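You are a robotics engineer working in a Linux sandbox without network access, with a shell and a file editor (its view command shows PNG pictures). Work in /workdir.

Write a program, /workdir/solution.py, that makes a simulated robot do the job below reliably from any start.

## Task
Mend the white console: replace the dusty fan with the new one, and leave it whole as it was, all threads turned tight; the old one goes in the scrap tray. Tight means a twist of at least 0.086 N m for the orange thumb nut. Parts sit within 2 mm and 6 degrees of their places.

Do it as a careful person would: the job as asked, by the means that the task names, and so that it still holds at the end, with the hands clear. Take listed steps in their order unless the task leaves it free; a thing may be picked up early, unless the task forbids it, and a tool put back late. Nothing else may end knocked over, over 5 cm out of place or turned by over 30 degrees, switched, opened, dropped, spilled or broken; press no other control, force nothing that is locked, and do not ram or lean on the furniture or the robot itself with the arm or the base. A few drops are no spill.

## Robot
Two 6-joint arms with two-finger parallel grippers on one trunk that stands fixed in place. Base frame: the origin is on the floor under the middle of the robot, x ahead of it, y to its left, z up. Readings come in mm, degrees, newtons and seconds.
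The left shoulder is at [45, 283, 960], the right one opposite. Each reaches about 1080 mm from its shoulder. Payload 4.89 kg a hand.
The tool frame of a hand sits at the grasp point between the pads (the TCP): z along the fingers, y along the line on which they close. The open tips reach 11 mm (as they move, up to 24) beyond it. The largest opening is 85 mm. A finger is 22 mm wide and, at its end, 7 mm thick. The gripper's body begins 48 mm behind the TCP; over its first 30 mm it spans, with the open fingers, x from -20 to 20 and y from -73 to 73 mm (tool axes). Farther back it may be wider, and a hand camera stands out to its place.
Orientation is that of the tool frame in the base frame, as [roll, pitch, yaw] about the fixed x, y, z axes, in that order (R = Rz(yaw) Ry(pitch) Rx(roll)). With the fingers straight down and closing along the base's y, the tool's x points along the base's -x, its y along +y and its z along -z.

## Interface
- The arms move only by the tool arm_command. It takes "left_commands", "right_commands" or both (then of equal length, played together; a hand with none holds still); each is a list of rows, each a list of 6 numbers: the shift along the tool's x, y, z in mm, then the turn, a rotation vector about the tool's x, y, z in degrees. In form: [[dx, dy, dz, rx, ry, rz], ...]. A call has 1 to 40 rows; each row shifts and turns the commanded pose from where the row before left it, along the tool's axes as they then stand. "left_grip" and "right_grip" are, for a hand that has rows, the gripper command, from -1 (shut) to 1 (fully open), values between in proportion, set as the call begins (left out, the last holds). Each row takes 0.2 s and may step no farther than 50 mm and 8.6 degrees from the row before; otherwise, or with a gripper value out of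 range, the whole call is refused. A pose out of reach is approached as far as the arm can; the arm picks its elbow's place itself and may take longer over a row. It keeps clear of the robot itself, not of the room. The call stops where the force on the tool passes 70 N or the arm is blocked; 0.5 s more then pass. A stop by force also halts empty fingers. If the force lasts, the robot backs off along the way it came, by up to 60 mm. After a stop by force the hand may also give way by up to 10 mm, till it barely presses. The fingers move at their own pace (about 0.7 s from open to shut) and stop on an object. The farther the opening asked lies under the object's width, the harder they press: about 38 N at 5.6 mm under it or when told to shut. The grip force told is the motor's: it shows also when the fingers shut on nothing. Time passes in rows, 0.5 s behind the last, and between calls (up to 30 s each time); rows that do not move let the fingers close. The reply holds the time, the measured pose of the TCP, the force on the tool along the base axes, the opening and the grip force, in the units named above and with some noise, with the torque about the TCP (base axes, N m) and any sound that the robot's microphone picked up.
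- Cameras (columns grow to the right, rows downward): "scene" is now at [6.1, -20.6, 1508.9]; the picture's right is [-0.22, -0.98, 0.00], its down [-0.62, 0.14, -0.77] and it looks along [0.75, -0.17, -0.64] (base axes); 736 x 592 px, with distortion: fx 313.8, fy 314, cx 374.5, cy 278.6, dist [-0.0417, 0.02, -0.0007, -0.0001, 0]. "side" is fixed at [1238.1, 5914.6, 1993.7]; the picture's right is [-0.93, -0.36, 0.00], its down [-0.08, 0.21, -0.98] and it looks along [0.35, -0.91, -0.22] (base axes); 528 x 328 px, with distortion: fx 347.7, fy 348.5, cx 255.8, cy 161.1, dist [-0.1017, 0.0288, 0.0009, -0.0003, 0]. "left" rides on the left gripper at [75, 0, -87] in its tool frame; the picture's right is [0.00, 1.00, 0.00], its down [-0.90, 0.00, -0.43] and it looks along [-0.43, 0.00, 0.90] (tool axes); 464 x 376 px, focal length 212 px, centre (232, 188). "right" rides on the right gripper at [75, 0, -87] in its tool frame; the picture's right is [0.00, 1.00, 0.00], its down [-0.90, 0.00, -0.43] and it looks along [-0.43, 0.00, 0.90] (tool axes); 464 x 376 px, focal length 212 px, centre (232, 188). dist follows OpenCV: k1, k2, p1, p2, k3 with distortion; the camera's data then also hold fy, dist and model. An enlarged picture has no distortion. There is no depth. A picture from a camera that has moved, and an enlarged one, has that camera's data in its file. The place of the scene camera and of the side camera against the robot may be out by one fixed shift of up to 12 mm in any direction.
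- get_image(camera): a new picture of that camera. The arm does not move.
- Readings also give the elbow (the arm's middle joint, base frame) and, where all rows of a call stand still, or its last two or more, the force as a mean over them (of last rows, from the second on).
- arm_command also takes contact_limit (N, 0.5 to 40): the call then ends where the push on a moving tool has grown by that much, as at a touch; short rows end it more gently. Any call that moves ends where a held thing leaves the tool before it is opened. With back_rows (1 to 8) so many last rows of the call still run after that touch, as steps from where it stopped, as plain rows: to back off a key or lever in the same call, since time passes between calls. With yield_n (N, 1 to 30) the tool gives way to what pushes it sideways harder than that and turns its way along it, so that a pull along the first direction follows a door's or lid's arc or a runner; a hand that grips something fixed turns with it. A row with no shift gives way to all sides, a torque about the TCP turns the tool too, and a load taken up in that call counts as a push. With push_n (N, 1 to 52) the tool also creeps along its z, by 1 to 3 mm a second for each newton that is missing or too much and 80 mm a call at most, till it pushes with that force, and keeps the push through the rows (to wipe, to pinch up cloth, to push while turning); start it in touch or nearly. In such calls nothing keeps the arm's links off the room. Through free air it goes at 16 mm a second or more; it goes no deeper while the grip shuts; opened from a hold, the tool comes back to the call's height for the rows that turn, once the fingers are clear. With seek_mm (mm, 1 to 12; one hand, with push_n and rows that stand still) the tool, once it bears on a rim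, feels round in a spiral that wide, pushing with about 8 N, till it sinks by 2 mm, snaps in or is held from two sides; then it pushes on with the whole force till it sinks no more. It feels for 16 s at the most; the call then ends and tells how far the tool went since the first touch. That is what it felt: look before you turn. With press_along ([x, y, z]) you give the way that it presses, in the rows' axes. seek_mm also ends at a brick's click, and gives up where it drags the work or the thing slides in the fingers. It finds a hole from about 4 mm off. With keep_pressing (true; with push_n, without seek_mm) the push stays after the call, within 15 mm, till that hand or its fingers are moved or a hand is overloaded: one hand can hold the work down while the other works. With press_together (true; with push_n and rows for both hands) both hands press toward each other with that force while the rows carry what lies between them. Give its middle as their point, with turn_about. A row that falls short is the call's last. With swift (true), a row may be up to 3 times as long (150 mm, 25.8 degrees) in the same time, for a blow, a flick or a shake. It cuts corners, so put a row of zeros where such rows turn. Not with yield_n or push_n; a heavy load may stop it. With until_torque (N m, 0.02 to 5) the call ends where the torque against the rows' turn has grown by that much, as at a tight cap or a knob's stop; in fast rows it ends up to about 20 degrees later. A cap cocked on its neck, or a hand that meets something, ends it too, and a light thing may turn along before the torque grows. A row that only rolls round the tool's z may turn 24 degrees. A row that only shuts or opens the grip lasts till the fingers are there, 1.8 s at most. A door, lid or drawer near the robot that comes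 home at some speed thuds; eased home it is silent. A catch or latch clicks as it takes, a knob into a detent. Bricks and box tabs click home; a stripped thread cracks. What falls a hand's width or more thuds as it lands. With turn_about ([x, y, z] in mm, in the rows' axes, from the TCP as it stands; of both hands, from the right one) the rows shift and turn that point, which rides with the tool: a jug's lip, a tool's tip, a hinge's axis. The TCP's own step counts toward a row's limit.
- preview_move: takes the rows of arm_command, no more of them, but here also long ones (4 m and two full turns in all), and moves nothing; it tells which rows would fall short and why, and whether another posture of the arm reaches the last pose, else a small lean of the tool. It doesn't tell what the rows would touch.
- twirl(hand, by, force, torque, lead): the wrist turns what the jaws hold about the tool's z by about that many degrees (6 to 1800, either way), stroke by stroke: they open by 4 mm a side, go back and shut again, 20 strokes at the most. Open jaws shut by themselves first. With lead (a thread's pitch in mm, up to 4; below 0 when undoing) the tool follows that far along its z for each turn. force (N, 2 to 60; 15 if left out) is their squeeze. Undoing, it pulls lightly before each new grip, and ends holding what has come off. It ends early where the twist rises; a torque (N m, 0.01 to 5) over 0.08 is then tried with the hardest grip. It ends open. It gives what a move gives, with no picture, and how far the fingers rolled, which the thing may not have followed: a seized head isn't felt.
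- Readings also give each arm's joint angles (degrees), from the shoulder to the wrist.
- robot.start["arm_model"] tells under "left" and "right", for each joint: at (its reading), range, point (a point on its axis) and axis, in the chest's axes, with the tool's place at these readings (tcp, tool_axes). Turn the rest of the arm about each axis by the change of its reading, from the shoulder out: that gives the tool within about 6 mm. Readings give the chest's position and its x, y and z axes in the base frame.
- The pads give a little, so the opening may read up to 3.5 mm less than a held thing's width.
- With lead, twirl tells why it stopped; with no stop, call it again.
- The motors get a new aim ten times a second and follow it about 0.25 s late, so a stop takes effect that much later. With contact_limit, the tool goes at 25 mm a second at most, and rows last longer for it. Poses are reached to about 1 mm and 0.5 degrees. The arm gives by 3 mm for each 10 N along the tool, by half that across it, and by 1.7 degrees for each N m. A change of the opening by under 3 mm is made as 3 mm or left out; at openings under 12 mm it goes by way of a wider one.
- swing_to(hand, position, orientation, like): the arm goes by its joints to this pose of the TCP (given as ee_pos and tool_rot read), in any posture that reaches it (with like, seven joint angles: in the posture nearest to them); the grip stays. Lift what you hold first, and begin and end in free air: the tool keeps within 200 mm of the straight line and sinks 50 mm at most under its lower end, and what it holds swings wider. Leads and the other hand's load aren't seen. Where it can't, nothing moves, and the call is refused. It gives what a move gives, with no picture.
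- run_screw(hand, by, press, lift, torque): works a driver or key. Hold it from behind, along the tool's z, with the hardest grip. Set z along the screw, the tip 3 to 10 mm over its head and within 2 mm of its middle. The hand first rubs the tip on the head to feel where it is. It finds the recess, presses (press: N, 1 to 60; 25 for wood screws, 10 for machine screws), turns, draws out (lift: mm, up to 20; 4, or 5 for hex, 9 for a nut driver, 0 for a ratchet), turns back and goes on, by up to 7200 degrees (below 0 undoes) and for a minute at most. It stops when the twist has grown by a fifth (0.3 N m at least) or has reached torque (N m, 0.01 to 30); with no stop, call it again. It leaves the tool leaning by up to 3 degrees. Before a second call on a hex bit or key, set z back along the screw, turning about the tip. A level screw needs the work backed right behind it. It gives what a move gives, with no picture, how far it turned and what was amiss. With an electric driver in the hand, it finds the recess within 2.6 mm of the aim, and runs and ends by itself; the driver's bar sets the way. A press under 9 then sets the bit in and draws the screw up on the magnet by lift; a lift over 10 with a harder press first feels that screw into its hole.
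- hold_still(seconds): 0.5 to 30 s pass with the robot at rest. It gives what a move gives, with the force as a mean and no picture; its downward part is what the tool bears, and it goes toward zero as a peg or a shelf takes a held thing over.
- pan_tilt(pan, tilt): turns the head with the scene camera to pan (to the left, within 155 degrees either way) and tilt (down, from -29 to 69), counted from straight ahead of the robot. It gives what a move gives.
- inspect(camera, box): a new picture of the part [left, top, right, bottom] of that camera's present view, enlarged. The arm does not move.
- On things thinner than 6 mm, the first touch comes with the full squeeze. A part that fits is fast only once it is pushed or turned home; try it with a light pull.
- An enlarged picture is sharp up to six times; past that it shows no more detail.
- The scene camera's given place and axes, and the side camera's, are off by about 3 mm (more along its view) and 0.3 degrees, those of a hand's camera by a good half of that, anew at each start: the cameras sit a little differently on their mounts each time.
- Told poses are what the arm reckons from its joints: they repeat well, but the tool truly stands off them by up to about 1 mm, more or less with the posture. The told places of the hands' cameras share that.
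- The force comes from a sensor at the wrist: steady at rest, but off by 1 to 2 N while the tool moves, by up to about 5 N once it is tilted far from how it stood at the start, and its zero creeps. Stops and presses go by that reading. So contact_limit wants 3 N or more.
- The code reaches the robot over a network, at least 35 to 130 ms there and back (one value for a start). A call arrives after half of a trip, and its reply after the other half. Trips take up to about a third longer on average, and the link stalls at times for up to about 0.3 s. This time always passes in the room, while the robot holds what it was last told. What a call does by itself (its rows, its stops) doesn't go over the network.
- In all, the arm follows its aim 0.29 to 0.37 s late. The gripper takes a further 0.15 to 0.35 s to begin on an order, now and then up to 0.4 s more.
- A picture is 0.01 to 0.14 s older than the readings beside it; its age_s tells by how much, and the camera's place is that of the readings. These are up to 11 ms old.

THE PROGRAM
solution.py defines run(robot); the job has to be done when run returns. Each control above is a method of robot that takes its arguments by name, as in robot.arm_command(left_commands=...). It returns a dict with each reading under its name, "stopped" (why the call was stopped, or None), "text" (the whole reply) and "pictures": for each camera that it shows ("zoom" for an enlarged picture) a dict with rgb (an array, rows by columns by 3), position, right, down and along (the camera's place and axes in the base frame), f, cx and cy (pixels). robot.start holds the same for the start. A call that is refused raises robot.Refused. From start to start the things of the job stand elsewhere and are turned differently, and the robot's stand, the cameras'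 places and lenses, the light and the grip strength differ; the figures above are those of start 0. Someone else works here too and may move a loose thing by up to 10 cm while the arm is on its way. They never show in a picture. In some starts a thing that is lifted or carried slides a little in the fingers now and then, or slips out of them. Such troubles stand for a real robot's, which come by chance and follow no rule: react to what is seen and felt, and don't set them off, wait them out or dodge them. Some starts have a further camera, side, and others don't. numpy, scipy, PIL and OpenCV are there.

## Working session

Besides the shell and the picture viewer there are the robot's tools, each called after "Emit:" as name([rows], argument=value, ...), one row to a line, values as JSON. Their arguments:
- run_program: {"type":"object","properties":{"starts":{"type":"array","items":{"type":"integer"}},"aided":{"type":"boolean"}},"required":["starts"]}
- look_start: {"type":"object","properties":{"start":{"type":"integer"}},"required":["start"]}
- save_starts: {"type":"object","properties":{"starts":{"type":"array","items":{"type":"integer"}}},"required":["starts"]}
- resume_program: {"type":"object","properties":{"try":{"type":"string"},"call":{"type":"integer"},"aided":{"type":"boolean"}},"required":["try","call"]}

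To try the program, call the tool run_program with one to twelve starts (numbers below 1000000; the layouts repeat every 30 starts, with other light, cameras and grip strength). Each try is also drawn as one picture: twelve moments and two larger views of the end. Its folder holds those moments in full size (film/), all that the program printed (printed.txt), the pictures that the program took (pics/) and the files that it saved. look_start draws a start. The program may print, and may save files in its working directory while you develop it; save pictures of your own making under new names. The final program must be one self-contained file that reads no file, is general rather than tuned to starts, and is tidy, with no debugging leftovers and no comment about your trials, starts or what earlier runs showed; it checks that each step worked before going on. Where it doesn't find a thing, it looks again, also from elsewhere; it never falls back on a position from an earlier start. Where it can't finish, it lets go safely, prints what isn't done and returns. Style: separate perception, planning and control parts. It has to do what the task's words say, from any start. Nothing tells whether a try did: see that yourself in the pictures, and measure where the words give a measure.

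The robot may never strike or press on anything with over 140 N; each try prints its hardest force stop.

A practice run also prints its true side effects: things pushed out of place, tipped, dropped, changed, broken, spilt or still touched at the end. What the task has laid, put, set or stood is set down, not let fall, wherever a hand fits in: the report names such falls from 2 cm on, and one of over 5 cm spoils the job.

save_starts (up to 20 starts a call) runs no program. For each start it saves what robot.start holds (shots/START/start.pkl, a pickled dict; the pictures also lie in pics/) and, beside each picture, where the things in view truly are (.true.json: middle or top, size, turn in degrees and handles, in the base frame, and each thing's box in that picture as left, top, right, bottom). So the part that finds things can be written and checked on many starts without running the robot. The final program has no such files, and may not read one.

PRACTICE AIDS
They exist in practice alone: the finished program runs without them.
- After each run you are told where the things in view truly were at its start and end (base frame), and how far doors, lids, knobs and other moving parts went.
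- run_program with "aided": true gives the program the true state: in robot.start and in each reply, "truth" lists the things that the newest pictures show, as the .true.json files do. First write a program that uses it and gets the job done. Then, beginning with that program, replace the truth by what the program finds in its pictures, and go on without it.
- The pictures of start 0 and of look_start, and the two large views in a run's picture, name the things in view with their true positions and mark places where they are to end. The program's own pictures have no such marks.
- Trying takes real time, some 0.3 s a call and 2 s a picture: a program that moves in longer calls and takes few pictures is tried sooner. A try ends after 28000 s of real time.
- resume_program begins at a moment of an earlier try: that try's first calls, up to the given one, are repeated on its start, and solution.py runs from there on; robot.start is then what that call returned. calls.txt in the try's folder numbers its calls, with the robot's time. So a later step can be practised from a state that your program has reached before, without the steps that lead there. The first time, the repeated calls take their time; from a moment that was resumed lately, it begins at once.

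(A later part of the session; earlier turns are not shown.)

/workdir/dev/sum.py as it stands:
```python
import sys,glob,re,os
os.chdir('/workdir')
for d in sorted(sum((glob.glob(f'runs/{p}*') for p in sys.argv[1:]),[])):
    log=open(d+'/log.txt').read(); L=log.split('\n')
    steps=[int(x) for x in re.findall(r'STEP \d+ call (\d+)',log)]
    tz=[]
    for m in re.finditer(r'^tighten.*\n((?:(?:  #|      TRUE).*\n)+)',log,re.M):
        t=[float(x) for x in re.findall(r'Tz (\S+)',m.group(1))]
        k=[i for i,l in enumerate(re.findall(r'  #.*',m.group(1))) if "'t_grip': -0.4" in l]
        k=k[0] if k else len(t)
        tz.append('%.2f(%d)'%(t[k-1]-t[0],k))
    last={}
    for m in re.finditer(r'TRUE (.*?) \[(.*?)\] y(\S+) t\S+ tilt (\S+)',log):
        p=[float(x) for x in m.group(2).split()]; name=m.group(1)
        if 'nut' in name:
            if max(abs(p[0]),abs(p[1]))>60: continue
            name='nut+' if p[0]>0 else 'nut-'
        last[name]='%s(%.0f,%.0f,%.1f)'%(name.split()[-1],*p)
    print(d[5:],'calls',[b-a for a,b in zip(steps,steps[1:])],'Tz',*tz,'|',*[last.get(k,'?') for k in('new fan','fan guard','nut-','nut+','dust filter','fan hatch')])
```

```bash
cd /workdir && cat src/40_plan.py src/50_arm.py
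```

```text
# ======================================================================================================
# Planning
# ======================================================================================================

DOWN = pose(axes=np.diag([-1.0, 1.0, -1.0]))    # the tool over a frame: fingers down, closing along its y
TRAVEL = 50.0           # the TCP's height over the console's top on its way from place to place
OVERVIEW = 160.0        # the same for pictures of the whole mat
WIDE_OPEN = 85.0
WRIST_STOP = 168.0      # the last joint is used up to this far either way
THREAD_PITCH = 0.7


class Reach:
    """What an arm reaches with the fingers pointing down, more or less."""
    LINKS, WRIST, SIDE_STEP, HAND = 817.0, 100.0, 134.0, 242.0
    NEAREST = 240.0     # any nearer to its foot, the hand would meet the robot

    def __init__(self, start, side):
        self.foot = np.array(start["chest position"]) + np.array(start["arm_model"][side]["point"][0])

    def outward(self, frame):
        way = (frame[:3, 3] - self.foot) * [1, 1, 0]
        return way / np.linalg.norm(way)

    def bearing(self, tool):
        """The angle of the first joint."""
        x, y, _ = carry(tool, (0, 0, -self.HAND)) - self.foot
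        side_step = np.sign(self.foot[1]) * min(self.SIDE_STEP / np.hypot(x, y), 1)
        return float(np.degrees(np.arctan2(y, x) + np.arcsin(side_step)))

    def roll(self, tool):
        """The angle of the last joint."""
        return wrap(self.bearing(tool) - yaw_of(tool @ DOWN))

    def strain(self, tool):
        """A cost that keeps the last joint away from its stops."""
        return max(abs(self.roll(tool)) - (WRIST_STOP - 20), 0)

    def spare(self, tool):
        """How much farther out the hand could go."""
        wrist = carry(tool, (0, 0, -self.HAND)) - self.foot
        lean = np.arctan2(tool[:3, 2] @ pose(yaw=self.bearing(tool))[:3, 0], -tool[2, 2])
        level = np.sqrt(max(self.LINKS ** 2 - (wrist[2] - self.WRIST * np.sin(lean)) ** 2, 0))
        return float(np.hypot(level + self.WRIST * np.cos(lean), self.SIDE_STEP) - np.hypot(*wrist[:2]))

    def drawn_in(self, tool, spare=8.0):
        """The pose, brought as much nearer as the arm needs, and no nearer than it can come."""
        too_near = self.NEAREST - np.linalg.norm((tool[:3, 3] - self.foot)[:2])
        return pose(self.outward(tool) * max(min(self.spare(tool) - spare, 0), too_near)) @ tool

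    def leaned(self, tool, pivot, most=36.0, sideways=1.0):
        """The pose, leaned back about a point by as much as the arm needs, up to a limit.

        With sideways under 1, it leans less about its x, so that both fingers stay about equally far ahead.
        """
        axis = tool[:3, :3] @ (tool[:3, :3].T @ np.cross(self.outward(tool), UP) * [sideways, 1, 0])
        for angle in range(int(most) + 1):
            turn = twist(np.r_[0, 0, 0, axis / np.linalg.norm(axis) * angle])
            leaning = pose(pivot) @ turn @ pose(-pivot) @ tool
            if self.spare(leaning) >= 6:
                break
        return leaning


def opening_for(kind):
    return kind.grip_width + 11


def grasp_of(kind):
    """The tool's pose in the frame of the thing that it holds."""
    return pose((0, 0, kind.grip_floor + 1 + tip_reach(kind.grip_width))) @ DOWN


def approach_of(kind):
    """Where the tool stands, seen from its grasp, with the finger tips just over the thing."""
    return pose((0, 0, kind.grip_floor - kind.height - 4))


def pinch_of(kind):
    """The tool's pose, in a thing's frame, to hold it by the two faces of its rim, clear of its middle."""
    position = (17 + tip_reach(kind.thickness), 0, kind.face - kind.thickness / 2)
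    return pose(position, axes=np.column_stack([(0, -1, 0), (0, 0, 1), (-1, 0, 0)]))


def hanging(tool):
    """The pose that a leaning hand has once it is swung about its wrist until the fingers point down."""
    axis = np.cross(UP, tool[:3, 2])
    swing = Rotation.from_rotvec(tilt_of(tool) * axis / np.linalg.norm(axis), degrees=True).as_matrix()
    return pose(carry(tool, (0, 0, -Reach.HAND)) - Reach.HAND * UP, axes=swing @ tool[:3, :3])


def grasp_in_reach(kind, place, reach):
    """The tool's pose to take a thing, leaned where the arm needs it, and then less deep for the tips' corners."""
    grasp, approach = place @ grasp_of(kind), approach_of(kind)
    tips = carry(grasp, (0, 0, tip_reach(kind.grip_width)))
    grasp = reach.leaned(grasp @ approach, tips, sideways=0.2) @ inverse(approach)
    dip = np.abs(place[:3, 2] @ grasp[:3, :2]) @ (11, opening_for(kind) / 2 + 7)
    return grasp @ pose((0, 0, -dip))


def squared(held):
    """A thing's pose in the tool's frame once the pads have pushed it to their middle and in line with them."""
    turn = Rotation.from_rotvec(np.cross(held[:3, 1], (0, np.sign(held[1, 1]), 0)))
    return pose(held[:3, 3] * [1, 0, 1], axes=turn.as_matrix() @ held[:3, :3])


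def outline(kind, place):
    """Points on the upper edges of a thing."""
    return carry(place, box((0, 0), kind.half, kind.face, spacing=4)[:, :3])


def clearance(tool, opening, points):
    """How near the hand comes to any of the points."""
    local = carry(inverse(tool), points)[:, None]
    boxes = gripper_boxes(opening)
    return float(np.linalg.norm(np.maximum(np.maximum(boxes[:, 0] - local, local - boxes[:, 1]), 0), axis=-1).min())


def best_grasp(kind, place, reach, yaw, obstacles):
    """Of the poses that a lying thing could have, the one to take it by: with room for the hand and its wrist,
    with both fingers equally high, with the camera on the high side, and near a yaw."""
    def merit(option):
        tool = option @ grasp_of(kind)
        room = min(clearance(tool, opening_for(kind), obstacles), 8) - reach.strain(tool)
        return room - 15 * abs(option[2, 1]) - 4 * option[2, 0] - abs(wrap(yaw_of(option) - yaw)) / 60

    if kind is NUT:
        return max((pose(place[:3, 3], yaw + turn) for turn in (0, 45, -45, 90, -90)), key=merit)
    return max((place @ pose(yaw=turn) for turn in range(0, 360, kind.period)), key=merit)


def parking_spot(ground, console, reach, kind, things, margin):
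    """A bare spot near the console with room for a thing and the hand, away from the rest and the bench's edge."""
    half = max(kind.half[0] + margin, 26)
    points = carry(console, np.dstack([ground.xy, np.zeros(ground.xy.shape[:2])]))
    out = np.linalg.norm((points - reach.foot)[..., :2], axis=-1)
    free = ground.xy[..., 1] > ground.FRONT + 4 * margin
    for other, place in things:
        room = 22 if other.grip_width > other.half[0] else 8    # some are taken by their outside
        free &= (np.abs(carry(inverse(place), points)[..., :2]) > np.add(other.half, room)).any(-1)
    obstacles = np.vstack([outline(other, place) for other, place in things])
    options = []
    for level, bare in ground.bare.items():
        fits = cv2.erode((bare & free).astype(np.uint8), np.ones((2 * round(half / ground.GRAIN) + 1,) * 2)) > 0
        fits &= out > reach.NEAREST + 100
        costs = np.linalg.norm(ground.xy[fits], axis=1) + 0.4 * out[fits] + (200 if level == BENCH_TOP else 0)
        options += [(cost, *xy, level) for cost, xy in zip(costs, ground.xy[fits])]
    for _, *spot in sorted(options):
        tool = console @ pose(spot) @ grasp_of(kind)
        if (reach.spare(at_height(tool, console[2, 3] + TRAVEL)) > 15
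                and clearance(tool, opening_for(kind), obstacles) > 12):
            return console @ pose(spot)
    return None


def parking_plan(ground, console, reach, kinds, things, least_margin):
    """A spot for each of the kinds, as roomy as can be had, or None."""
    for margin in range(16, least_margin - 1, -4):
        taken = list(things)
        for kind in kinds:
            spot = parking_spot(ground, console, reach, kind, taken, margin)
            if spot is None:
                break
            taken.append((kind, spot))
        else:
            return [spot for _, spot in taken[len(things):]]
    return None


def pose_in_tray(tray, held, reach, yaw, obstacles):
    """The tool's pose that lays the held fan on the tray's floor, with most room and least lean."""
    options = []
    for x, y, turn in product((0, -7, 7, -14, 14), (0, -6, 6, -12, 12), QUARTERS):
        place = tray @ pose((x, y, TRAY_FLOOR), turn)
        above = reach.leaned(raised(place @ inverse(held), 30), place[:3, 3] + 30 * UP)
        if reach.spare(above) > 0:
            tool = raised(above, -30)
            room = min(clearance(tool, FAN.grip_width + 6, obstacles), 5) - reach.strain(tool)
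            options.append((room - tilt_of(tool) / 2 - np.hypot(x, y) / 20 - abs(wrap(yaw_of(place) - yaw)) / 90, tool))
    return max(options, key=lambda option: option[0])[1] if options else None


def rows_between(start, end, step=48.0):
    """Rows of arm_command that lead straight from one pose to another."""
    shift, turn = end[:3, 3] - start[:3, 3], untwist(inverse(start) @ end)[3:]
    count = int(max(np.linalg.norm(shift) / step, np.linalg.norm(turn) / 8.4)) + 1
    frames = [pose(shift * k / count) @ start @ twist(np.r_[0, 0, 0, turn * k / count]) for k in range(count + 1)]
    return [untwist(inverse(a) @ b) for a, b in zip(frames, frames[1:])]


def roll_rows(angle, advance=0.0, step=24.0):
    """Rows that roll the tool about its z, while it goes on along it."""
    count = max(1, int(np.ceil(abs(angle) / step)))
    return [np.array([0, 0, advance, 0, 0, angle]) / count] * count


def travel_in(angle):
    """How far a nut goes along its thread in a turn by this angle."""
    return THREAD_PITCH * angle / 360


# ======================================================================================================
# Control
# ======================================================================================================

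class Mishap(Exception):
    """A step went wrong in a way that another attempt may mend."""


class Blocked(Mishap):
    """The arm could not go where it was sent."""


class Unfinished(Exception):
    """The job cannot go on."""


STILL = np.zeros(6)


class Arm:
    """One arm with its gripper and its camera."""

    def __init__(self, robot, side):
        self.robot, self.side = robot, side
        self.reach = Reach(robot.start, side)
        self.note(robot.start)
        self.first_picture = robot.start["pictures"][side]
        self.mount = inverse(self.tool) @ camera_pose(self.first_picture)
        self.camera_error, self.balance = np.eye(4), 1.0
        self.load, self.held = None, None   # the part in the fingers, and its pose in the tool's frame

    def note(self, reply):
        def reading(name):
            return np.array(reply[f"{self.side}_{name}"], float)

        axes = Rotation.from_euler("xyz", reading("tool_rot"), degrees=True).as_matrix()
        self.tool = pose(reading("ee_pos"), axes=axes)
        self.torque = reading("ft_torque")[2]
        self.width = float(reading("width"))
        self.wrist = reading("joint angles")[-1] * (-1 if self.side == "left" else 1)    # the arms are mirrored
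        self.stopped = reply["stopped"]

    def play(self, rows, opening=None, **options):
        """Plays rows and tells whether they ran to their end. Raises Mishap if the part in the fingers is lost."""
        if opening is not None:
            options[f"{self.side}_grip"] = float(np.clip(2 * opening / WIDE_OPEN - 1, -1, 1))
        for first in range(0, len(rows), 40):
            options[f"{self.side}_commands"] = [[float(value) for value in row] for row in rows[first:first + 40]]
            self.note(self.robot.arm_command(**options))
            if self.stopped:
                break
        if self.load and self.width < self.load.kind.grip_width - 5:
            lost, self.load = self.load, None
            lost.place, lost.seated, lost.dropped = self.tool @ self.held, False, True
            self.play([STILL], opening=opening_for(lost.kind))
            raise Mishap(f"the {lost.name} slipped out of the fingers")
        return not self.stopped

    def move(self, *stops, opening=None):
        """Goes through the poses in free air, and comes to rest.

        Rows count from the commanded pose, which a push leaves ahead of the true one: that takes a second go.
        """
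        for way in (stops, stops[-1:]):
            rows = [row for start, end in zip([self.tool, *way], way) for row in rows_between(start, end)]
            if not self.play([*rows, STILL], opening):
                break
            if np.linalg.norm((self.tool - stops[-1])[:3, 3]) < 6:
                return
        self.play([STILL] * 3)
        raise Blocked("the arm did not get to where it was sent")

    def travel(self, target, height, opening=None):
        """Goes up to a height, across, and down to the target."""
        if self.tool[2, 3] < height - 3:
            self.move(self.reach.drawn_in(at_height(self.tool, height), 4))
        above = self.reach.drawn_in(at_height(target, max(height, target[2, 3])), 4)
        self.untangle(above)
        self.move(above, target, opening=opening)

    def untangle(self, target):
        """Rolls the hand on the spot where the turn to the target is long, or must go the long way round."""
        turn = self.reach.roll(target) - self.wrist - (self.reach.bearing(target) - self.reach.bearing(self.tool))
        if abs(turn) > 100:
            self.roll_to(np.clip(self.wrist + turn, -WRIST_STOP, WRIST_STOP))

    def roll_to(self, wrist):
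        self.play(roll_rows(wrist - self.wrist))

    def settle(self, target, tolerance):
        """Works the last tenths of a millimetre out of the pose. The joints stick, so each try takes a run-up."""
        for _ in range(3):
            error = untwist(inverse(self.tool) @ target)
            if np.hypot(*error[:2]) < tolerance and abs(error[5]) < tolerance:
                return
            outward = self.reach.outward(self.tool)
            away = twist(np.r_[self.tool[:3, :3].T @ (3 * np.cross(UP, outward) - 3 * outward + UP), 0, 0, 1])
            self.play([untwist(away), STILL, untwist(inverse(away) @ twist(error * [0.5, 0.5, 0, 0, 0, 0.5]))])

    def advance(self, distance, limit, way=(0, 0, 1)):
        """Goes slowly along a way in the tool's axes, and tells whether a push of limit N stopped the hand."""
        count = int(abs(distance) / 2.5) + 1
        return not self.play([np.r_[way, 0, 0, 0] * distance / count] * count, contact_limit=limit)

    def creep_to(self, target):
        """Goes slowly to a pose, and tells whether it got there without a touch."""
        return self.play(rows_between(self.tool, target, 4), contact_limit=6)

    def feel(self, distance, limit=4.0):
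        """Goes down slowly, or up for a distance under 0, and tells whether something stopped the hand."""
        return self.advance(distance, limit, self.tool[:3, :3].T @ -UP)

    def feel_down_to(self, height, limit=4.0):
        return self.feel(self.tool[2, 3] - height, limit)

    def seek(self, push):
        """Feels round for the held part's way in and pushes it home. Tells whether it is guided now."""
        self.play([STILL] * 2, push_n=push, seek_mm=3)
        return "two sides" in (self.stopped or "")

    def grip(self, part):
        """Closes the fingers in two goes, so that they meet the part gently."""
        self.play([STILL], opening=part.kind.grip_width + 1.5)
        self.play([STILL], opening=0)
        if not -3.5 < self.width - part.kind.grip_width < 2:
            self.play([STILL], opening=opening_for(part.kind))
            raise Mishap(f"the fingers did not get hold of the {part.name}")
        self.load, self.held = part, squared(inverse(self.tool) @ part.place)

    def release(self, room=8.0):
        part, self.load = self.load, None
        part.place = self.tool @ self.held
        self.play([STILL], opening=part.kind.grip_width + room)

    def pinch(self, tool, thickness, height):
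        """Comes from a height to a pose with the fingers sideways, and closes them on the rim between them."""
        before = tool @ pose((0, 0, -35))
        self.travel(at_height(hanging(before), height), height, thickness + 20)
        self.move(before)
        if self.creep_to(tool):
            self.play([STILL], opening=thickness + 1.5)
            self.play([STILL], opening=0)
        if not self.pinches(thickness):
            raise Mishap(f"the {self.side} hand did not get hold of the rim")

    def pinches(self, thickness):
        return max(thickness - 3.5, 0.6) < self.width < thickness + 2

    def withdraw(self, rest):
        """Lets go of a rim, backs away from it and goes to a pose of rest."""
        if tilt_of(self.tool) > 45:
            self.play([STILL], opening=self.width + 18)
            self.move(self.tool @ pose((0, 0, -35)))
            self.move(at_height(hanging(self.tool), rest[2, 3]))
        self.travel(rest, rest[2, 3])

    def view_of(self, picture):
        camera = camera_pose(picture)
        view = View(picture, camera @ self.camera_error, camera @ inverse(self.mount), self.width, self.balance)
        view.screens = [(view.tool @ self.held, self.load.kind.body)] if self.load else []
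        return view

    def look(self, points=None):
        """A new picture, enlarged round the points if there are any."""
        if points is None:
            return self.view_of(self.robot.get_image(camera=self.side)["pictures"][self.side])
        box = View(self.first_picture, self.tool @ self.mount @ self.camera_error).box_round(points)
        return self.view_of(self.robot.inspect(camera=self.side, box=box)["pictures"]["zoom"])
```

```bash
cd /workdir && sed -n 1,290p src/60_job.py
```

```text
# ======================================================================================================
# The job
# ======================================================================================================

USUAL_TOP = 818.0           # about the height of the console's top on a work bench: where the search begins
REST = (400.0, 640.0, 1150.0)   # where the left hand waits
HANDOVER = (-170.0, -30.0, 80.0)    # where the hands pass a part to each other, in the console's frame
HANDOVER_TILT = 25.0        # the part is tilted up toward the left hand, to spare that arm's wrist
TIGHT = 0.12                # N m; the job asks for 0.086 at least
STROKE = 2 * WRIST_STOP
THREAD_LENGTH = 4.0         # a nut takes this far over its seat
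ATTEMPTS = 7


class Job:
    def __init__(self, robot):
        self.robot = robot
        self.arm, self.helper = Arm(robot, "right"), Arm(robot, "left")
        self.console = None
        self.spots = {}
        blades = circle((0, 0), 12, 12)
        self.hatch = Part("hatch", HATCH, is_grey, box((0, 0), (60, 60), 6), raised(pose(), HATCH_SEAT), 6, 25)
        self.filter = Part("dust filter", FILTER, is_grey, box((0, 0), (40, 40), 6), raised(pose(), FILTER_SEAT), 12)
        self.guard = Part("guard", GUARD, is_grey, circle((0, 0), 4, 6), raised(pose(), GUARD_SEAT), 10)
        self.old_fan = Part("dusty fan", FAN, is_brown, blades, raised(pose(), FAN_SEAT), 25)
        self.new_fan = Part("new fan", FAN, is_blue, blades, raised(pose(), FAN_SEAT), 25)
        self.nuts = [Part(f"{which} nut", NUT, is_orange, circle((0, 0), 5, 10), rim=8, push=6)
                     for which in ("first", "second")]
        self.tray = Part("scrap tray", TRAY, is_red, box((0, 0), (48, 43), 15))
        self.stack = [self.hatch, self.filter, *self.nuts, self.guard]
        self.parts = [self.hatch, self.filter, self.guard, self.old_fan, self.new_fan, *self.nuts, self.tray]
        for part in (*self.stack, self.old_fan):
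            part.seated = True

    def steps(self):
        """The job as a list of what is to be done, the method that does it, and that method's arguments."""
        return [("find the console", self.find_console), ("look over the bench", self.survey),
                *[(f"take out the {part.name}", self.take_out, part) for part in self.stack],
                ("put the dusty fan in the scrap tray", self.scrap),
                *[(f"fit the {part.name}", self.put_in, part) for part in [self.new_fan, *self.stack[::-1]]],
                ("check the work", self.check)]

    @staticmethod
    def attempt(method, *arguments):
        for _ in range(ATTEMPTS):
            try:
                return method(*arguments)
            except Mishap as mishap:
                reason = str(mishap)
                print(f"Setback: {reason}.")
        raise Unfinished(reason)

    # ---- Getting about

    @property
    def top(self):
        return self.console[2, 3]

    def travel(self, target, opening=None):
        self.arm.travel(target, self.top + TRAVEL, opening)

    def hover(self, place, height=TRAVEL):
        """Brings the hand over a place and facing it, as near as it reaches, and opens it if it is empty."""
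        place = trued(place, 12)
        distance = (self.top + height + tilt_of(place) - place[2, 3]) / place[2, 2]
        tool = self.arm.reach.leaned(place @ pose((0, 0, distance)) @ DOWN, place[:3, 3], tilt_of(place))
        self.travel(self.arm.reach.drawn_in(tool), None if self.arm.load else WIDE_OPEN)

    def carry_over(self, place):
        """Brings the held part over a place, turned as it is to lie there."""
        self.travel(self.arm.reach.drawn_in(at_height(place @ inverse(self.arm.held), self.top + TRAVEL), 4))

    def things(self, but=None):
        """The kinds and places of the console and of what lies about it."""
        lying = [part for part in self.parts if part.place is not None and not part.seated]
        return [(CONSOLE, self.console)] + [(p.kind, p.place) for p in lying if p not in (but, self.arm.load)]

    def obstacles(self, but=None):
        return np.vstack([carry(self.console, WELL_EDGES), *[outline(*thing) for thing in self.things(but)]])

    def best_grasp(self, part, place):
        return best_grasp(part.kind, place, self.arm.reach, yaw_of(self.console), self.obstacles(part))

    # ---- Finding the console

    def console_guesses(self):
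        """Places that look like the console, in the first pictures and then in new ones from elsewhere."""
        plane = pose((550, -150, USUAL_TOP))
        pictures = self.robot.start["pictures"]
        views = [View(pictures["scene"]), self.arm.view_of(pictures["right"]), self.helper.view_of(pictures["left"])]
        self.helper.travel(pose(REST) @ DOWN, REST[2])
        for bearing in (0, 45, -45, 20):
            guesses = sorted((spot_console(view, plane, 650) for view in views), key=lambda guess: -guess[0])
            yield from (place for likeness, place in guesses if likeness > 0.35)
            station = at_height(pose(self.arm.reach.foot, bearing) @ pose((550, 0, 0)), USUAL_TOP + 220)
            self.arm.travel(station @ DOWN, station[2, 3], WIDE_OPEN)
            views = [self.arm.look(), View(self.robot.get_image(camera="scene")["pictures"]["scene"])]

    def find_console(self):
        for guess in self.console_guesses():
            self.console = turned_near(guess, heading(self.arm.reach.outward(guess)) - 90, 180)
            self.hover(self.console @ pose((-80, 0, 0)), OVERVIEW)
            view = self.arm.look()
            likeness, place = max((spot_console(view, raised(self.console, height), 60, 2.5)
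                                   for height in range(-36, 37, 12)), key=lambda guess: guess[0])
            if likeness > 0.4:
                self.console = turned_near(place, yaw_of(self.console), 180)
                self.arm.balance = white_balance(view, self.console)
                if self.measure_console():
                    return
        raise Unfinished("the console is not to be seen")

    def measure_console(self):
        """Finds the console's exact pose and the camera's error, by a touch and by pictures from two sides."""
        self.hover(self.console, TRAVEL + 25)
        self.arm.travel(self.console @ pose((-95, 0, TRAVEL)) @ DOWN, self.top + TRAVEL + 25, 14)
        if not self.arm.feel_down_to(self.top):
            return False
        self.console = at_height(self.console, self.arm.tool[2, 3] - tip_reach(self.arm.width))
        views, places = [], []
        for turn in (180, 0):
            self.hover(self.console @ pose(yaw=turn), TRAVEL + 12)
            views.append(self.arm.look())
            guesses = [raised(self.console, height) for height in (-4, -2, 0, 2, 4)]
            found = locate(views[-1], CLOSED_CONSOLE, guesses, 12, 4, FREE, count=2)[0]
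            if found.merit < CLOSED_CONSOLE.good:
                return False
            places.append(found.place)
        self.arm.camera_error, self.console = calibrate(views, places, self.top)
        return True

    def sight_console(self, view):
        """Follows the console in the little play that its cradle leaves it."""
        fits = [fit([view], CONSOLE, self.console, LYING), *locate(view, CONSOLE, [self.console], 8, 1, LYING, count=5)]
        found = max(fits, key=lambda f: f.merit - 0.01 * apart(f.place, self.console))
        if found.merit >= CONSOLE.good:
            self.console = found.place

    # ---- Finding the other things

    def levels(self, part):
        """The heights on which a part may lie."""
        levels = [BOARD_TOP, BENCH_TOP]
        if part.seat is not None:
            levels += [BOARD_TOP + TRAY_FLOOR, part.seat[2, 3], part.seat[2, 3] + part.rim, 0.0]
        return self.top + np.unique(levels)

    def stations(self):
        offsets = (-130, 0), (-390, -50), (260, 0), (-500, 0), (-260, 90), (0, -120)
        return [self.console @ pose((x, y, 0)) for x, y in offsets]

    def floor_at(self, place):
        """The lowest and the highest level on which a fallen thing may stand at a place."""
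        u, v = np.abs(carry(inverse(self.console), place[:3, 3])[:2])
        if max(u, v) < WELL_HALF:
            return self.top + FAN_SEAT, self.top
        if u < CONSOLE.half[0] and v < CONSOLE.half[1]:
            return self.top + FILTER_SEAT, self.top
        return self.top + BENCH_TOP, self.top + BOARD_TOP + 8

    def spot(self, view, part, tilted=False):
        """The likely places of a part in a picture taken from high up."""
        below = pose(view.camera[:3, 3] + 90 * view.camera[:3, 2], yaw_of(self.console))
        fits = locate(view, part.kind, [at_height(below, level) for level in self.levels(part)], 260, 180, FREE)
        if tilted and part.kind is not NUT:
            fits += locate_tilted(view, part.kind, at_height(levelled(view.tool), self.top - 30), 120, self.floor_at)
        places = [other.place for other in self.nuts if part.kind is NUT and other is not part]
        known = len(places)
        for found in sorted(fits, key=lambda f: 0.002 * tilt_of(f.place) - f.merit):
            if (found.merit > part.kind.good - 0.2 and part.has_colour(view, found.place)
                    and all(view.pixels_apart(found.place, place) > 8 for place in places)):
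                places.append(found.place)
        return places[known:]

    def survey(self):
        """Finds the new fan, the tray, and spots for the part in the hand and for those that are to come out."""
        wanted = [part for part in self.parts if part is self.arm.load or part.seated and part in self.stack]
        ground = Ground()
        for station, margin in zip(self.stations(), (8, 8, 8, 8, 4, 0)):
            self.hover(station, OVERVIEW)
            view = self.arm.look()
            ground.add(view, self.console)
            for part in (self.new_fan, self.tray):
                if part.place is None:
                    part.place = next(iter(self.spot(view, part)), None)
            spots = parking_plan(ground, self.console, self.arm.reach, [p.kind for p in wanted], self.things(), margin)
            if spots and self.new_fan.place is not None and self.tray.place is not None:
                self.spots.update(zip(wanted, spots))
                return
        raise Unfinished("the new fan, the scrap tray or room for the parts is not to be seen")

    def examine(self, part, guess):
        """The exact fit of a loose part that lies about at a guess, flat or tilted and with either side up, or None."""
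        views = []
        for shift in (self.arm.mount[0, 3], 0):
            try:
                self.hover(eased(guess, 30) @ pose((shift, 0, 0)))
            except Blocked:
                return None
            views.append(self.arm.look(part.kind.surround(guess, 16)))
        fits = [found for kind in sides_of(part.kind)
                for found in locate_in_both(views, kind, raised(guess, part.kind.face - kind.face), self.levels(part))
                if carry(found.place, kind.corners)[:, 2].min() > self.top + BENCH_TOP - 5]
        return part.best_of(views[-1], sorted(fits, key=lambda f: 0.02 * min(tilt_of(f.place), 4) - f.merit))

    def guesses(self, part):
        """Where a loose part may be: where it last was, and then where it shows from high up."""
        if not part.dropped:
            yield part.place
        last = pose(part.place[:3, 3], yaw_of(self.console))
        for station in [last, *[last @ pose((x, y, 0)) for x, y in ((90, 0), (-90, 0), (0, -80), (0, 80))],
                        *self.stations()]:
            self.hover(station, OVERVIEW)
            yield from self.spot(self.arm.look(), part, tilted=True)[:2]

    def find(self, part):
        for guess in self.guesses(part):
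            guess = self.best_grasp(part, guess)
            for side in (0, 180):
                found = self.examine(part, guess @ pose(yaw=side))
                if found is not None:
                    part.kind, part.dropped = found.kind, False
                    part.place = turned_near(trued(found.place), yaw_of(part.place), part.kind.period)
                    return
        raise Unfinished(f"the {part.name} is not to be seen")

    def sight_in_console(self, part):
        """Looks for a part in its seat, and tells whether it is there."""
        self.hover(self.console)
        view = self.arm.look()
        self.sight_console(view)
        if part.seat is None:
            self.assign_studs(view)
        part.place = self.console @ part.seat
        if part.kind.radius < 50:
            view = self.arm.look(part.kind.surround(part.place, 8))
        found = part.best_of(view, locate(view, part.kind, [part.place], 3, 4, LYING if part.kind is NUT else FREE))
        if found is not None:
            part.place = found.place
        return found is not None

    def assign_studs(self, view):
        seats = [pose((x, y, NUT_SEAT)) for x, y in product((-STUD_PITCH, STUD_PITCH), repeat=2)]
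        seats = [seat for seat in seats if self.nuts[0].has_colour(view, self.console @ seat)]
        if len(seats) != len(self.nuts):
            raise Mishap("the two thumb nuts are not to be seen")
        for nut, seat in zip(self.nuts, seats):
            nut.seat, nut.place = seat, self.console @ seat

    # ---- Taking and laying down

    def take(self, part):
        """Gets a part into the fingers, right side up if it is to be used again."""
        if self.arm.load is not part:
            self.pick_up(part)
        if part.kind in RIGHTED and part is not self.old_fan:
            self.turn_over(part)

    def pick_up(self, part):
        """Takes hold of a part and lifts it clear, wherever it is."""
        if not (part.seated and self.sight_in_console(part)):
            self.find(part)
            part.seated = apart(part.place, self.console @ part.seat) < 8
        if part.seated and part.kind is NUT:
            self.unscrew(part)
        else:
            self.close_on(part)
        self.lift()
        if tilt_of(self.arm.tool @ self.arm.held) > 3:
            self.carry_over(levelled(self.arm.tool @ self.arm.held))

    def lift(self):
        """Draws the held part gently out of what it sits in, and then up to the height for travel."""
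        part = self.arm.load
        if self.arm.feel(-part.rim - 0.4 * part.push, limit=1.6 * part.push):
            self.arm.release()
            raise Mishap(f"the {part.name} is stuck")
        part.seated = False
        height = max(self.top + TRAVEL, self.arm.tool[2, 3] + 10)
        self.arm.move(self.arm.reach.drawn_in(at_height(self.arm.tool, height), 4))

    def reach_round(self, part, grasp):
        """Brings the open fingers down on both sides of a part."""
        above = grasp @ approach_of(part.kind)
        height = max(self.top + TRAVEL + tilt_of(above) / 2, above[2, 3] + 8)
        self.travel(self.arm.reach.drawn_in(at_height(above, height), 4), opening_for(part.kind))
        if self.arm.creep_to(above):
            self.arm.settle(above, 0.45 if part.kind is NUT else 1.0)
            self.arm.advance((inverse(self.arm.tool) @ grasp)[2, 3], limit=6)
        if (inverse(self.arm.tool) @ grasp)[2, 3] > 2.5:
```

```bash
cd /workdir && sed -n 290,560p src/60_job.py
```

```text
        if (inverse(self.arm.tool) @ grasp)[2, 3] > 2.5:
            raise Mishap(f"something is in the way of the fingers at the {part.name}")

    def close_on(self, part):
        place = self.best_grasp(part, trued(part.place))
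        part.place = turned_near(place, yaw_of(part.place), 180) if part.kind is not NUT else place
        grasp = grasp_in_reach(part.kind, place, self.arm.reach)
        if self.arm.reach.spare(grasp) < 0:
            raise Unfinished(f"the {part.name} is out of reach")
        self.reach_round(part, grasp)
        self.arm.grip(part)

    def measure_held(self, view=None):
        """Finds how the part sits in the fingers, and tells whether it could be made out."""
        kind = self.arm.load.kind
        if view is None or kind.radius < 50:
            view = self.arm.look(kind.surround(self.arm.tool @ self.arm.held, 8))
        found = locate_held(view.behind(), kind, view.tool @ self.arm.held)
        if found is not None:
            self.arm.held = inverse(view.tool) @ found.place
        return found is not None

    def set_down(self, tool):
        """Lowers the held part until it stands, about where the tool has this pose, and lets go of it.

        Tells whether it did.
        """
        part = self.arm.load
        self.travel(raised(tool, 30))
        if not self.arm.feel_down_to(tool[2, 3] - 14) or self.arm.tool[2, 3] > tool[2, 3] + 8:
            return False
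        self.arm.release(6 if part is self.old_fan else 11)
        part.place = levelled(part.place)
        self.arm.move(self.arm.reach.drawn_in(raised(self.arm.tool, 30), 2))
        return True

    def lay_aside(self):
        """Lays the held part on its spot."""
        part = self.arm.load
        if part not in self.spots or part.kind in RIGHTED:
            self.survey()
        spot = max((self.spots[part] @ pose(yaw=turn) for turn in (0, 180)),
                   key=lambda place: min(self.arm.reach.spare(place @ inverse(self.arm.held)), 15))
        self.carry_over(spot)
        if part.kind is not NUT:
            self.measure_held()
        if not self.set_down(spot @ inverse(self.arm.held)):
            del self.spots[part]
            raise Mishap(f"the spot for the {part.name} is not free")

    def take_out(self, part):
        self.take(part)
        self.lay_aside()

    def scrap(self):
        self.take(self.old_fan)
        self.find(self.tray)
        self.measure_held()
        tool = pose_in_tray(levelled(self.tray.place), self.arm.held, self.arm.reach, yaw_of(self.console),
                            self.obstacles())
        if tool is None:
            raise Unfinished("the scrap tray is out of reach")
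        if not (self.set_down(tool) and self.fan_is_in_tray()):
            raise Mishap("the dusty fan did not come to lie on the tray's floor")

    def fan_is_in_tray(self):
        self.find(self.tray)
        self.find(self.old_fan)
        corners = carry(inverse(self.tray.place) @ self.old_fan.place, FAN.corners)
        return (np.abs(corners) < (*TRAY.half, TRAY.height)).all()

    # ---- Turning over a part that has landed upside down

    def turn_over(self, part):
        """The left hand pinches the held part by its rim, rolls by half a turn, and hands it back."""
        self.present(part)
        try:
            self.helper.pinch(self.arm.tool @ self.arm.held @ pinch_of(part.kind), part.kind.thickness, REST[2])
            self.arm.release()
            part.kind, part.dropped = RIGHTED[part.kind], True
            self.arm.move(self.arm.tool @ pose((0, 0, -70)))
            self.helper.roll_to(self.helper.wrist - np.copysign(180, self.helper.wrist))
            part.place = self.helper.tool @ pose(yaw=180) @ inverse(pinch_of(part.kind))
            self.attempt(self.take_back, part)
        finally:
            self.attempt(self.helper.withdraw, pose(REST) @ DOWN)
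        if part.dropped:
            raise Mishap(f"the {part.name} slipped out of the left hand")
        self.carry_over(levelled(part.place))

    def present(self, part):
        """Holds the part out toward the left arm, with the camera on the far side."""
        if self.arm.held[0, 0] > 0:
            self.arm.held = self.arm.held @ pose(yaw=180)
        station = self.console @ pose(HANDOVER)
        station = pose(station[:3, 3], heading(-self.helper.reach.outward(station)))
        self.travel(station @ twist(np.r_[0, 0, 0, 0, -HANDOVER_TILT, 0]) @ inverse(self.arm.held))
        self.measure_held()

    def take_back(self, part):
        """Takes the part from the left hand, if that still has it."""
        if not self.helper.pinches(part.kind.thickness):
            return
        self.arm.move(part.place @ grasp_of(part.kind) @ pose((0, 0, -70)), opening=WIDE_OPEN)
        view = self.arm.look(part.kind.surround(part.place, 12))
        view = view.behind((self.helper.tool, gripper_boxes(self.helper.width)))
        found = part.best_of(view, locate(view, part.kind, [part.place], 10, 12, FREE))
        if found is not None:
            part.place = found.place
        self.reach_round(part, part.place @ grasp_of(part.kind))
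        self.arm.grip(part)
        part.dropped = False

    # ---- Fitting

    def lower_over_seat(self, part):
        """Lowers the held part over its seat until it bears, and gives the tool's height for it to be home."""
        self.carry_over(self.console @ part.seat)
        view = self.arm.look()
        if part.kind is not NUT and not self.measure_held(view):
            raise Mishap(f"the {part.name} is not to be made out in the fingers")
        self.sight_console(view)
        tool = self.console @ part.seat @ inverse(self.arm.held)
        self.arm.move(raised(tool, part.rim + 8))
        self.arm.settle(raised(tool, part.rim + 8), 0.4)
        self.arm.feel_down_to(tool[2, 3] - 6)
        return tool[2, 3]

    def push_in(self, part, home):
        """Gets the part that bears on its seat home, or a nut onto its stud, and tells whether it did."""
        if part.kind is NUT:
            return self.arm.seek(part.push) or self.arm.tool[2, 3] < home + THREAD_LENGTH + 1.5
        if self.arm.tool[2, 3] > home + 2:
            self.arm.seek(part.push)
        self.arm.feel_down_to(home - 3 - 0.4 * part.push, part.push)
        return self.arm.tool[2, 3] < home + 2

    def put_in(self, part):
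        if self.arm.load:
            self.lay_aside()    # after a setback, begin with a fresh hold
        self.take(part)
        if tilt_of(self.arm.held) > 8:
            raise Mishap(f"the {part.name} is held askew")
        if not self.push_in(part, self.lower_over_seat(part)):
            self.lift()
            raise Mishap(f"the {part.name} does not go into its place")
        if part.kind is NUT:
            self.screw_on(part)
        else:
            self.arm.release()
            part.seated = True
        if not self.sits_right(part):
            raise Mishap(f"the {part.name} does not sit right")

    def sits_right(self, part):
        if not self.sight_in_console(part):
            return False
        seat = turned_near(self.console @ part.seat, yaw_of(part.place), part.kind.period)
        return np.abs(carry(part.place, part.kind.corners) - carry(seat, part.kind.corners)).max() < 2

    # ---- The thumb nuts

    def comes_along(self):
        """Tries the nut in the fingers with a light pull."""
        before = self.arm.tool[2, 3]
        self.arm.play([[0, 0, -2.5, 0, 0, 0], STILL])
        return self.arm.tool[2, 3] > before + 1.2

    def wind_up(self, nut, wrist):
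        """Rolls the hand to an angle of its wrist, and gives the grasp at that angle for the nut in its seat."""
        self.arm.roll_to(wrist)
        return pose((self.console @ nut.seat)[:3, 3], yaw_of(self.arm.tool @ DOWN)) @ grasp_of(NUT)

    def unscrew(self, nut):
        """Ends with the nut off its thread and in the fingers."""
        self.hover(self.console @ nut.seat)
        grasp = self.wind_up(nut, WRIST_STOP)
        self.reach_round(nut, grasp)
        rise = travel_in(STROKE)
        for stroke in range(1, 15):
            self.arm.play([STILL, *roll_rows(-STROKE, -rise)], opening=0)
            if self.arm.width < NUT.grip_width - 3.5:
                raise Mishap(f"the fingers did not get hold of the {nut.name}")
            pulled = stroke * rise > THREAD_LENGTH - 1
            if pulled and self.comes_along():
                self.arm.load, self.arm.held = nut, inverse(grasp_of(NUT))
                return
            too_high = self.arm.tool[2, 3] + 2.5 * pulled - (grasp[2, 3] + min(stroke * rise, THREAD_LENGTH))
            self.arm.play([STILL, *roll_rows(STROKE, too_high)], opening=NUT.grip_width + 8)
        raise Unfinished(f"the {nut.name} does not come off")

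    def screw_on(self, nut):
        """Takes a new hold of the nut that rests on its stud, turns it down until it is tight, and lets go of it."""
        self.arm.release()
        grasp = self.wind_up(nut, -WRIST_STOP)
        nut.seated, nut.place = True, grasp @ inverse(grasp_of(NUT))
        self.arm.move(raised(grasp, THREAD_LENGTH))
        self.arm.settle(raised(grasp, THREAD_LENGTH), 0.45)
        self.arm.grip(nut)
        self.arm.feel(6)
        self.arm.play([[0, 0, 1, 0, 0, 0]])
        self.arm.load = None
        to_go = THREAD_LENGTH
        for _ in range(20):
            start = self.arm.wrist
            ran_free = self.arm.play([STILL, *roll_rows(WRIST_STOP - start, travel_in(STROKE))], opening=0,
                                     until_torque=TIGHT)
            to_go = max(to_go - travel_in(self.arm.wrist - start), 0)
            too_high = self.arm.tool[2, 3] - grasp[2, 3] - to_go
            self.arm.play([STILL, *roll_rows(-WRIST_STOP - self.arm.wrist, too_high)], opening=NUT.grip_width + 8)
            if not ran_free and self.tighten():
                if to_go > 2:
                    raise Mishap(f"the {nut.name} binds on its thread")
                return
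        raise Mishap(f"the {nut.name} does not get tight")

    def tighten(self):
        """Turns the nut in small steps, and tells whether the twist rose to what is wanted.

        The twist is read with the hand at rest, when it is no more than what the thread holds.
        """
        self.arm.play([STILL] * 4)
        zero, twists = self.arm.torque, [0.0, 0.0]
        self.arm.play([STILL], opening=0)
        while min(twists[-2:]) < TIGHT and len(twists) < 16:
            self.arm.play([*roll_rows(3 if twists[-1] > 0.8 * TIGHT else 6), STILL, STILL])
            twists.append(self.arm.torque - zero)
        self.arm.play([STILL], opening=NUT.grip_width + 8)
        return min(twists[-2:]) >= TIGHT

    # ---- The end

    def check(self):
        if self.arm.load is self.old_fan or not self.fan_is_in_tray():
            self.scrap()
        if self.arm.load or not self.sits_right(self.hatch):
            self.put_in(self.hatch)

    def let_go(self):
        """Lays down what the hand may hold, and lifts the hand clear."""
        if self.arm.load:
            self.lay_aside()
        self.arm.move(self.arm.reach.drawn_in(at_height(self.arm.tool, USUAL_TOP + OVERVIEW + 40)))


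def run(robot):
    job = Job(robot)
    steps = job.steps()
    try:
        while steps:
            job.attempt(*steps[0][1:])
            del steps[0]
    except (Unfinished, robot.Refused) as trouble:
        print(f"Stopped: {trouble}. Not done: {'; '.join(name for name, *_ in steps)}.")
    try:
        job.attempt(job.let_go)
    except (Unfinished, robot.Refused) as trouble:
        print(f"The hand is not clear: {trouble}.")
```

```bash
cd /workdir && python3 dev/sum.py 049; dev/tz 049
```

```text
049_start78 calls [14, 6, 15, 16, 33, 33, 17, 29, 25, 22, 61, 56, 20, 40] Tz 0.12(13) 0.19(10) | fan(-0,-1,-42.0) guard(-0,-1,-27.0) nut-(-25,-26,-25.0) nut+(25,24,-25.0) filter(-0,-0,-18.0) hatch(0,-0,-6.0)
049_start79 calls [14, 6, 15, 16, 33, 33, 17, 29, 23, 64, 54, 53, 20, 21] Tz 0.15(6) 0.14(9) | fan(0,0,-41.8) guard(1,0,-9.9) nut-(-25,-25,-24.8) nut+(25,25,-24.9) filter(0,-0,2.1) hatch(0,-0,-5.9)
049_start80 calls [14, 6, 30, 16, 33, 33, 17, 29, 23, 25, 57, 89, 21, 20] Tz 0.15(13) 0.16(12) | fan(0,0,-42.4) guard(1,0,-9.4) nut-(-24,-25,-25.3) nut+(25,25,-25.4) filter(0,0,0.7) hatch(0,0,-6.2)
049_start81 calls [14, 6, 15, 16, 33, 33, 17, 29, 24, 23, 54, 52, 21, 22] Tz 0.14(6) 0.15(7) | fan(1,1,-41.7) guard(-0,1,-26.7) nut-(-25,-25,-24.7) nut+(25,25,-24.7) filter(-0,-0,-17.8) hatch(-1,0,-0.7)
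049_start82 calls [14, 6, 15, 16, 34, 33, 17, 29, 26, 24, 51, 62, 22, 21] Tz 0.13(4) 0.13(16) | fan(1,0,-41.7) guard(1,0,-26.6) nut-(-24,-25,-24.6) nut+(27,25,-24.6) filter(1,0,-17.6) hatch(1,0,-5.6)
049_start83 calls [14, 6, 15, 16, 36, 34, 33, 29, 25, 22, 51, 62, 20, 20] Tz 0.13(8) 0.13(14) | fan(1,0,-41.7) guard(1,-0,-26.8) nut-(-25,-25,-24.7) nut+(25,25,-24.7) filter(-0,-0,-17.7) hatch(-0,-0,-5.9)
049_start84 calls [14, 6, 15, 16, 33, 33, 17, 29, 24, 22, 56, 50, 21, 21] Tz 0.15(7) 0.15(6) | fan(1,-2,-41.7) guard(2,-2,-26.7) nut-(-25,-26,-24.6) nut+(25,23,-24.8) filter(0,-2,2.3) hatch(1,-1,-4.7)
049_start85 calls [14, 6, 15, 16, 33, 34, 17, 29, 25, 23, 60, 56, 21, 23] Tz 0.13(13) 0.17(13) | fan(-0,-0,-41.6) guard(-0,-0,-26.6) nut-(-25,-25,-24.6) nut+(25,25,-24.5) filter(0,0,1.4) hatch(-0,-0,-5.6)
049_start86 calls [14, 6, 15, 16, 33, 33, 32, 30, 26, 22, 53, 53, 46, 21] Tz 0.12(8) 0.14(9) | fan(-0,0,-42.6) guard(-0,0,-27.6) nut-(-25,-25,-25.6) nut+(25,25,-25.6) filter(1,1,-18.7) hatch(1,1,-5.7)
049_start87 calls [14, 6, 15, 16, 35, 33, 17, 29, 25, 24, 52, 54, 20, 24] Tz 0.16(7) 0.12(11) | fan(1,1,-41.0) guard(0,-0,-26.0) nut-(-25,-24,-24.1) nut+(25,26,-23.9) filter(-0,1,2.9) hatch(-0,0,-5.1)
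049_start88 calls [14, 6, 15, 16, 36, 33, 17, 29, 22, 22, 51, 53, 21, 24] Tz 0.13(7) 0.15(10) | fan(-0,-0,-41.7) guard(-1,0,-26.6) nut-(-25,-25,-24.6) nut+(25,25,-24.8) filter(0,-0,1.3) hatch(-0,1,-2.6)
049_start89 calls [14, 6, 15, 16, 35, 36, 17, 29, 22, 39, 59, 51, 21, 22] Tz 0.16(13) 0.17(8) | fan(0,-0,-41.2) guard(1,-1,-8.2) nut-(-24,-25,-24.2) nut+(26,25,-24.2) filter(-0,1,-17.2) hatch(0,0,-4.3)
== runs/049_start78

-0.02 0.0 0.08 0.09 0.07 0.08 0.06 0.03 0.02 -0.04 -0.04 0.1 0.1 -0.02 -0.03 -0.02 -0.01 
-0.03 -0.01 0.06 0.1 0.08 0.08 0.08 0.07 0.13 0.16 -0.01 -0.03 -0.02 -0.01 
== runs/049_start79

0.02 0.09 0.13 0.12 0.14 0.17 0.01 0.01 0.01 0.03 
0.02 0.1 0.11 0.06 0.14 0.13 0.13 0.17 0.16 0.02 0.03 0.02 0.02 
== runs/049_start80

0.01 -0.01 -0.03 0.04 0.06 0.06 0.06 0.09 0.11 0.12 0.09 0.18 0.16 0.01 -0.01 -0.01 0.01 
0.0 -0.01 0.02 0.02 0.05 0.07 0.09 0.09 0.13 0.11 0.12 0.16 0.0 0.01 0.0 -0.01 
== runs/049_start81

0.02 0.14 0.16 0.11 0.18 0.16 0.02 0.02 0.02 0.03 
0.03 0.05 0.09 0.1 0.12 0.2 0.18 0.03 0.03 0.03 0.02 
== runs/049_start82

0.03 0.08 0.27 0.16 0.03 -0.01 0.01 0.02 
0.01 0.07 0.08 0.12 0.12 0.13 0.09 0.12 0.14 0.11 0.07 -0.02 -0.04 0.11 0.14 0.14 0.0 0.0 -0.01 0.03 
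== runs/049_start83

0.01 0.07 0.08 0.09 0.11 0.12 0.16 0.14 0.02 -0.01 0.02 0.01 
0.03 0.08 0.09 0.09 0.13 0.12 0.13 0.1 0.05 -0.03 -0.06 -0.04 0.16 0.16 0.01 0.0 0.01 0.02 
== runs/049_start84

-0.03 0.03 0.02 0.05 0.03 0.09 0.12 -0.01 -0.02 -0.01 0.0 
-0.01 0.05 0.07 0.08 0.14 0.14 -0.01 -0.03 0.0 0.0 
== runs/049_start85

0.03 0.02 0.09 0.09 0.0 -0.01 -0.04 0.07 0.12 0.15 0.13 0.19 0.16 0.02 0.0 0.01 0.01 
0.01 0.01 0.06 -0.02 -0.03 0.05 0.07 0.07 0.1 0.12 0.12 0.16 0.18 0.02 0.02 0.02 0.03 
== runs/049_start86

0.02 0.1 0.12 0.12 0.14 0.12 0.15 0.14 0.01 0.02 0.0 0.02 
0.01 0.07 0.1 0.17 0.12 0.11 0.12 0.2 0.15 0.01 0.01 0.01 0.0 
== runs/049_start87

0.01 0.06 0.13 0.07 0.1 0.15 0.17 0.01 -0.01 0.0 0.0 
0.0 -0.02 -0.03 -0.02 0.01 0.06 0.05 0.09 0.09 0.15 0.12 0.01 0.0 0.01 0.01 
== runs/049_start88

0.0 0.0 0.07 0.05 0.1 0.17 0.13 -0.01 -0.04 -0.03 -0.01 
-0.02 0.05 0.09 0.1 0.05 0.09 0.1 0.09 0.12 0.13 -0.01 -0.03 -0.03 -0.02 
== runs/049_start89

0.0 0.02 0.1 0.08 0.09 0.09 0.08 0.09 -0.04 -0.09 0.03 0.12 0.16 0.02 0.0 0.01 0.01 
0.01 0.08 0.07 0.12 0.11 0.1 0.14 0.18 0.02 -0.01 -0.01 0.0 
```

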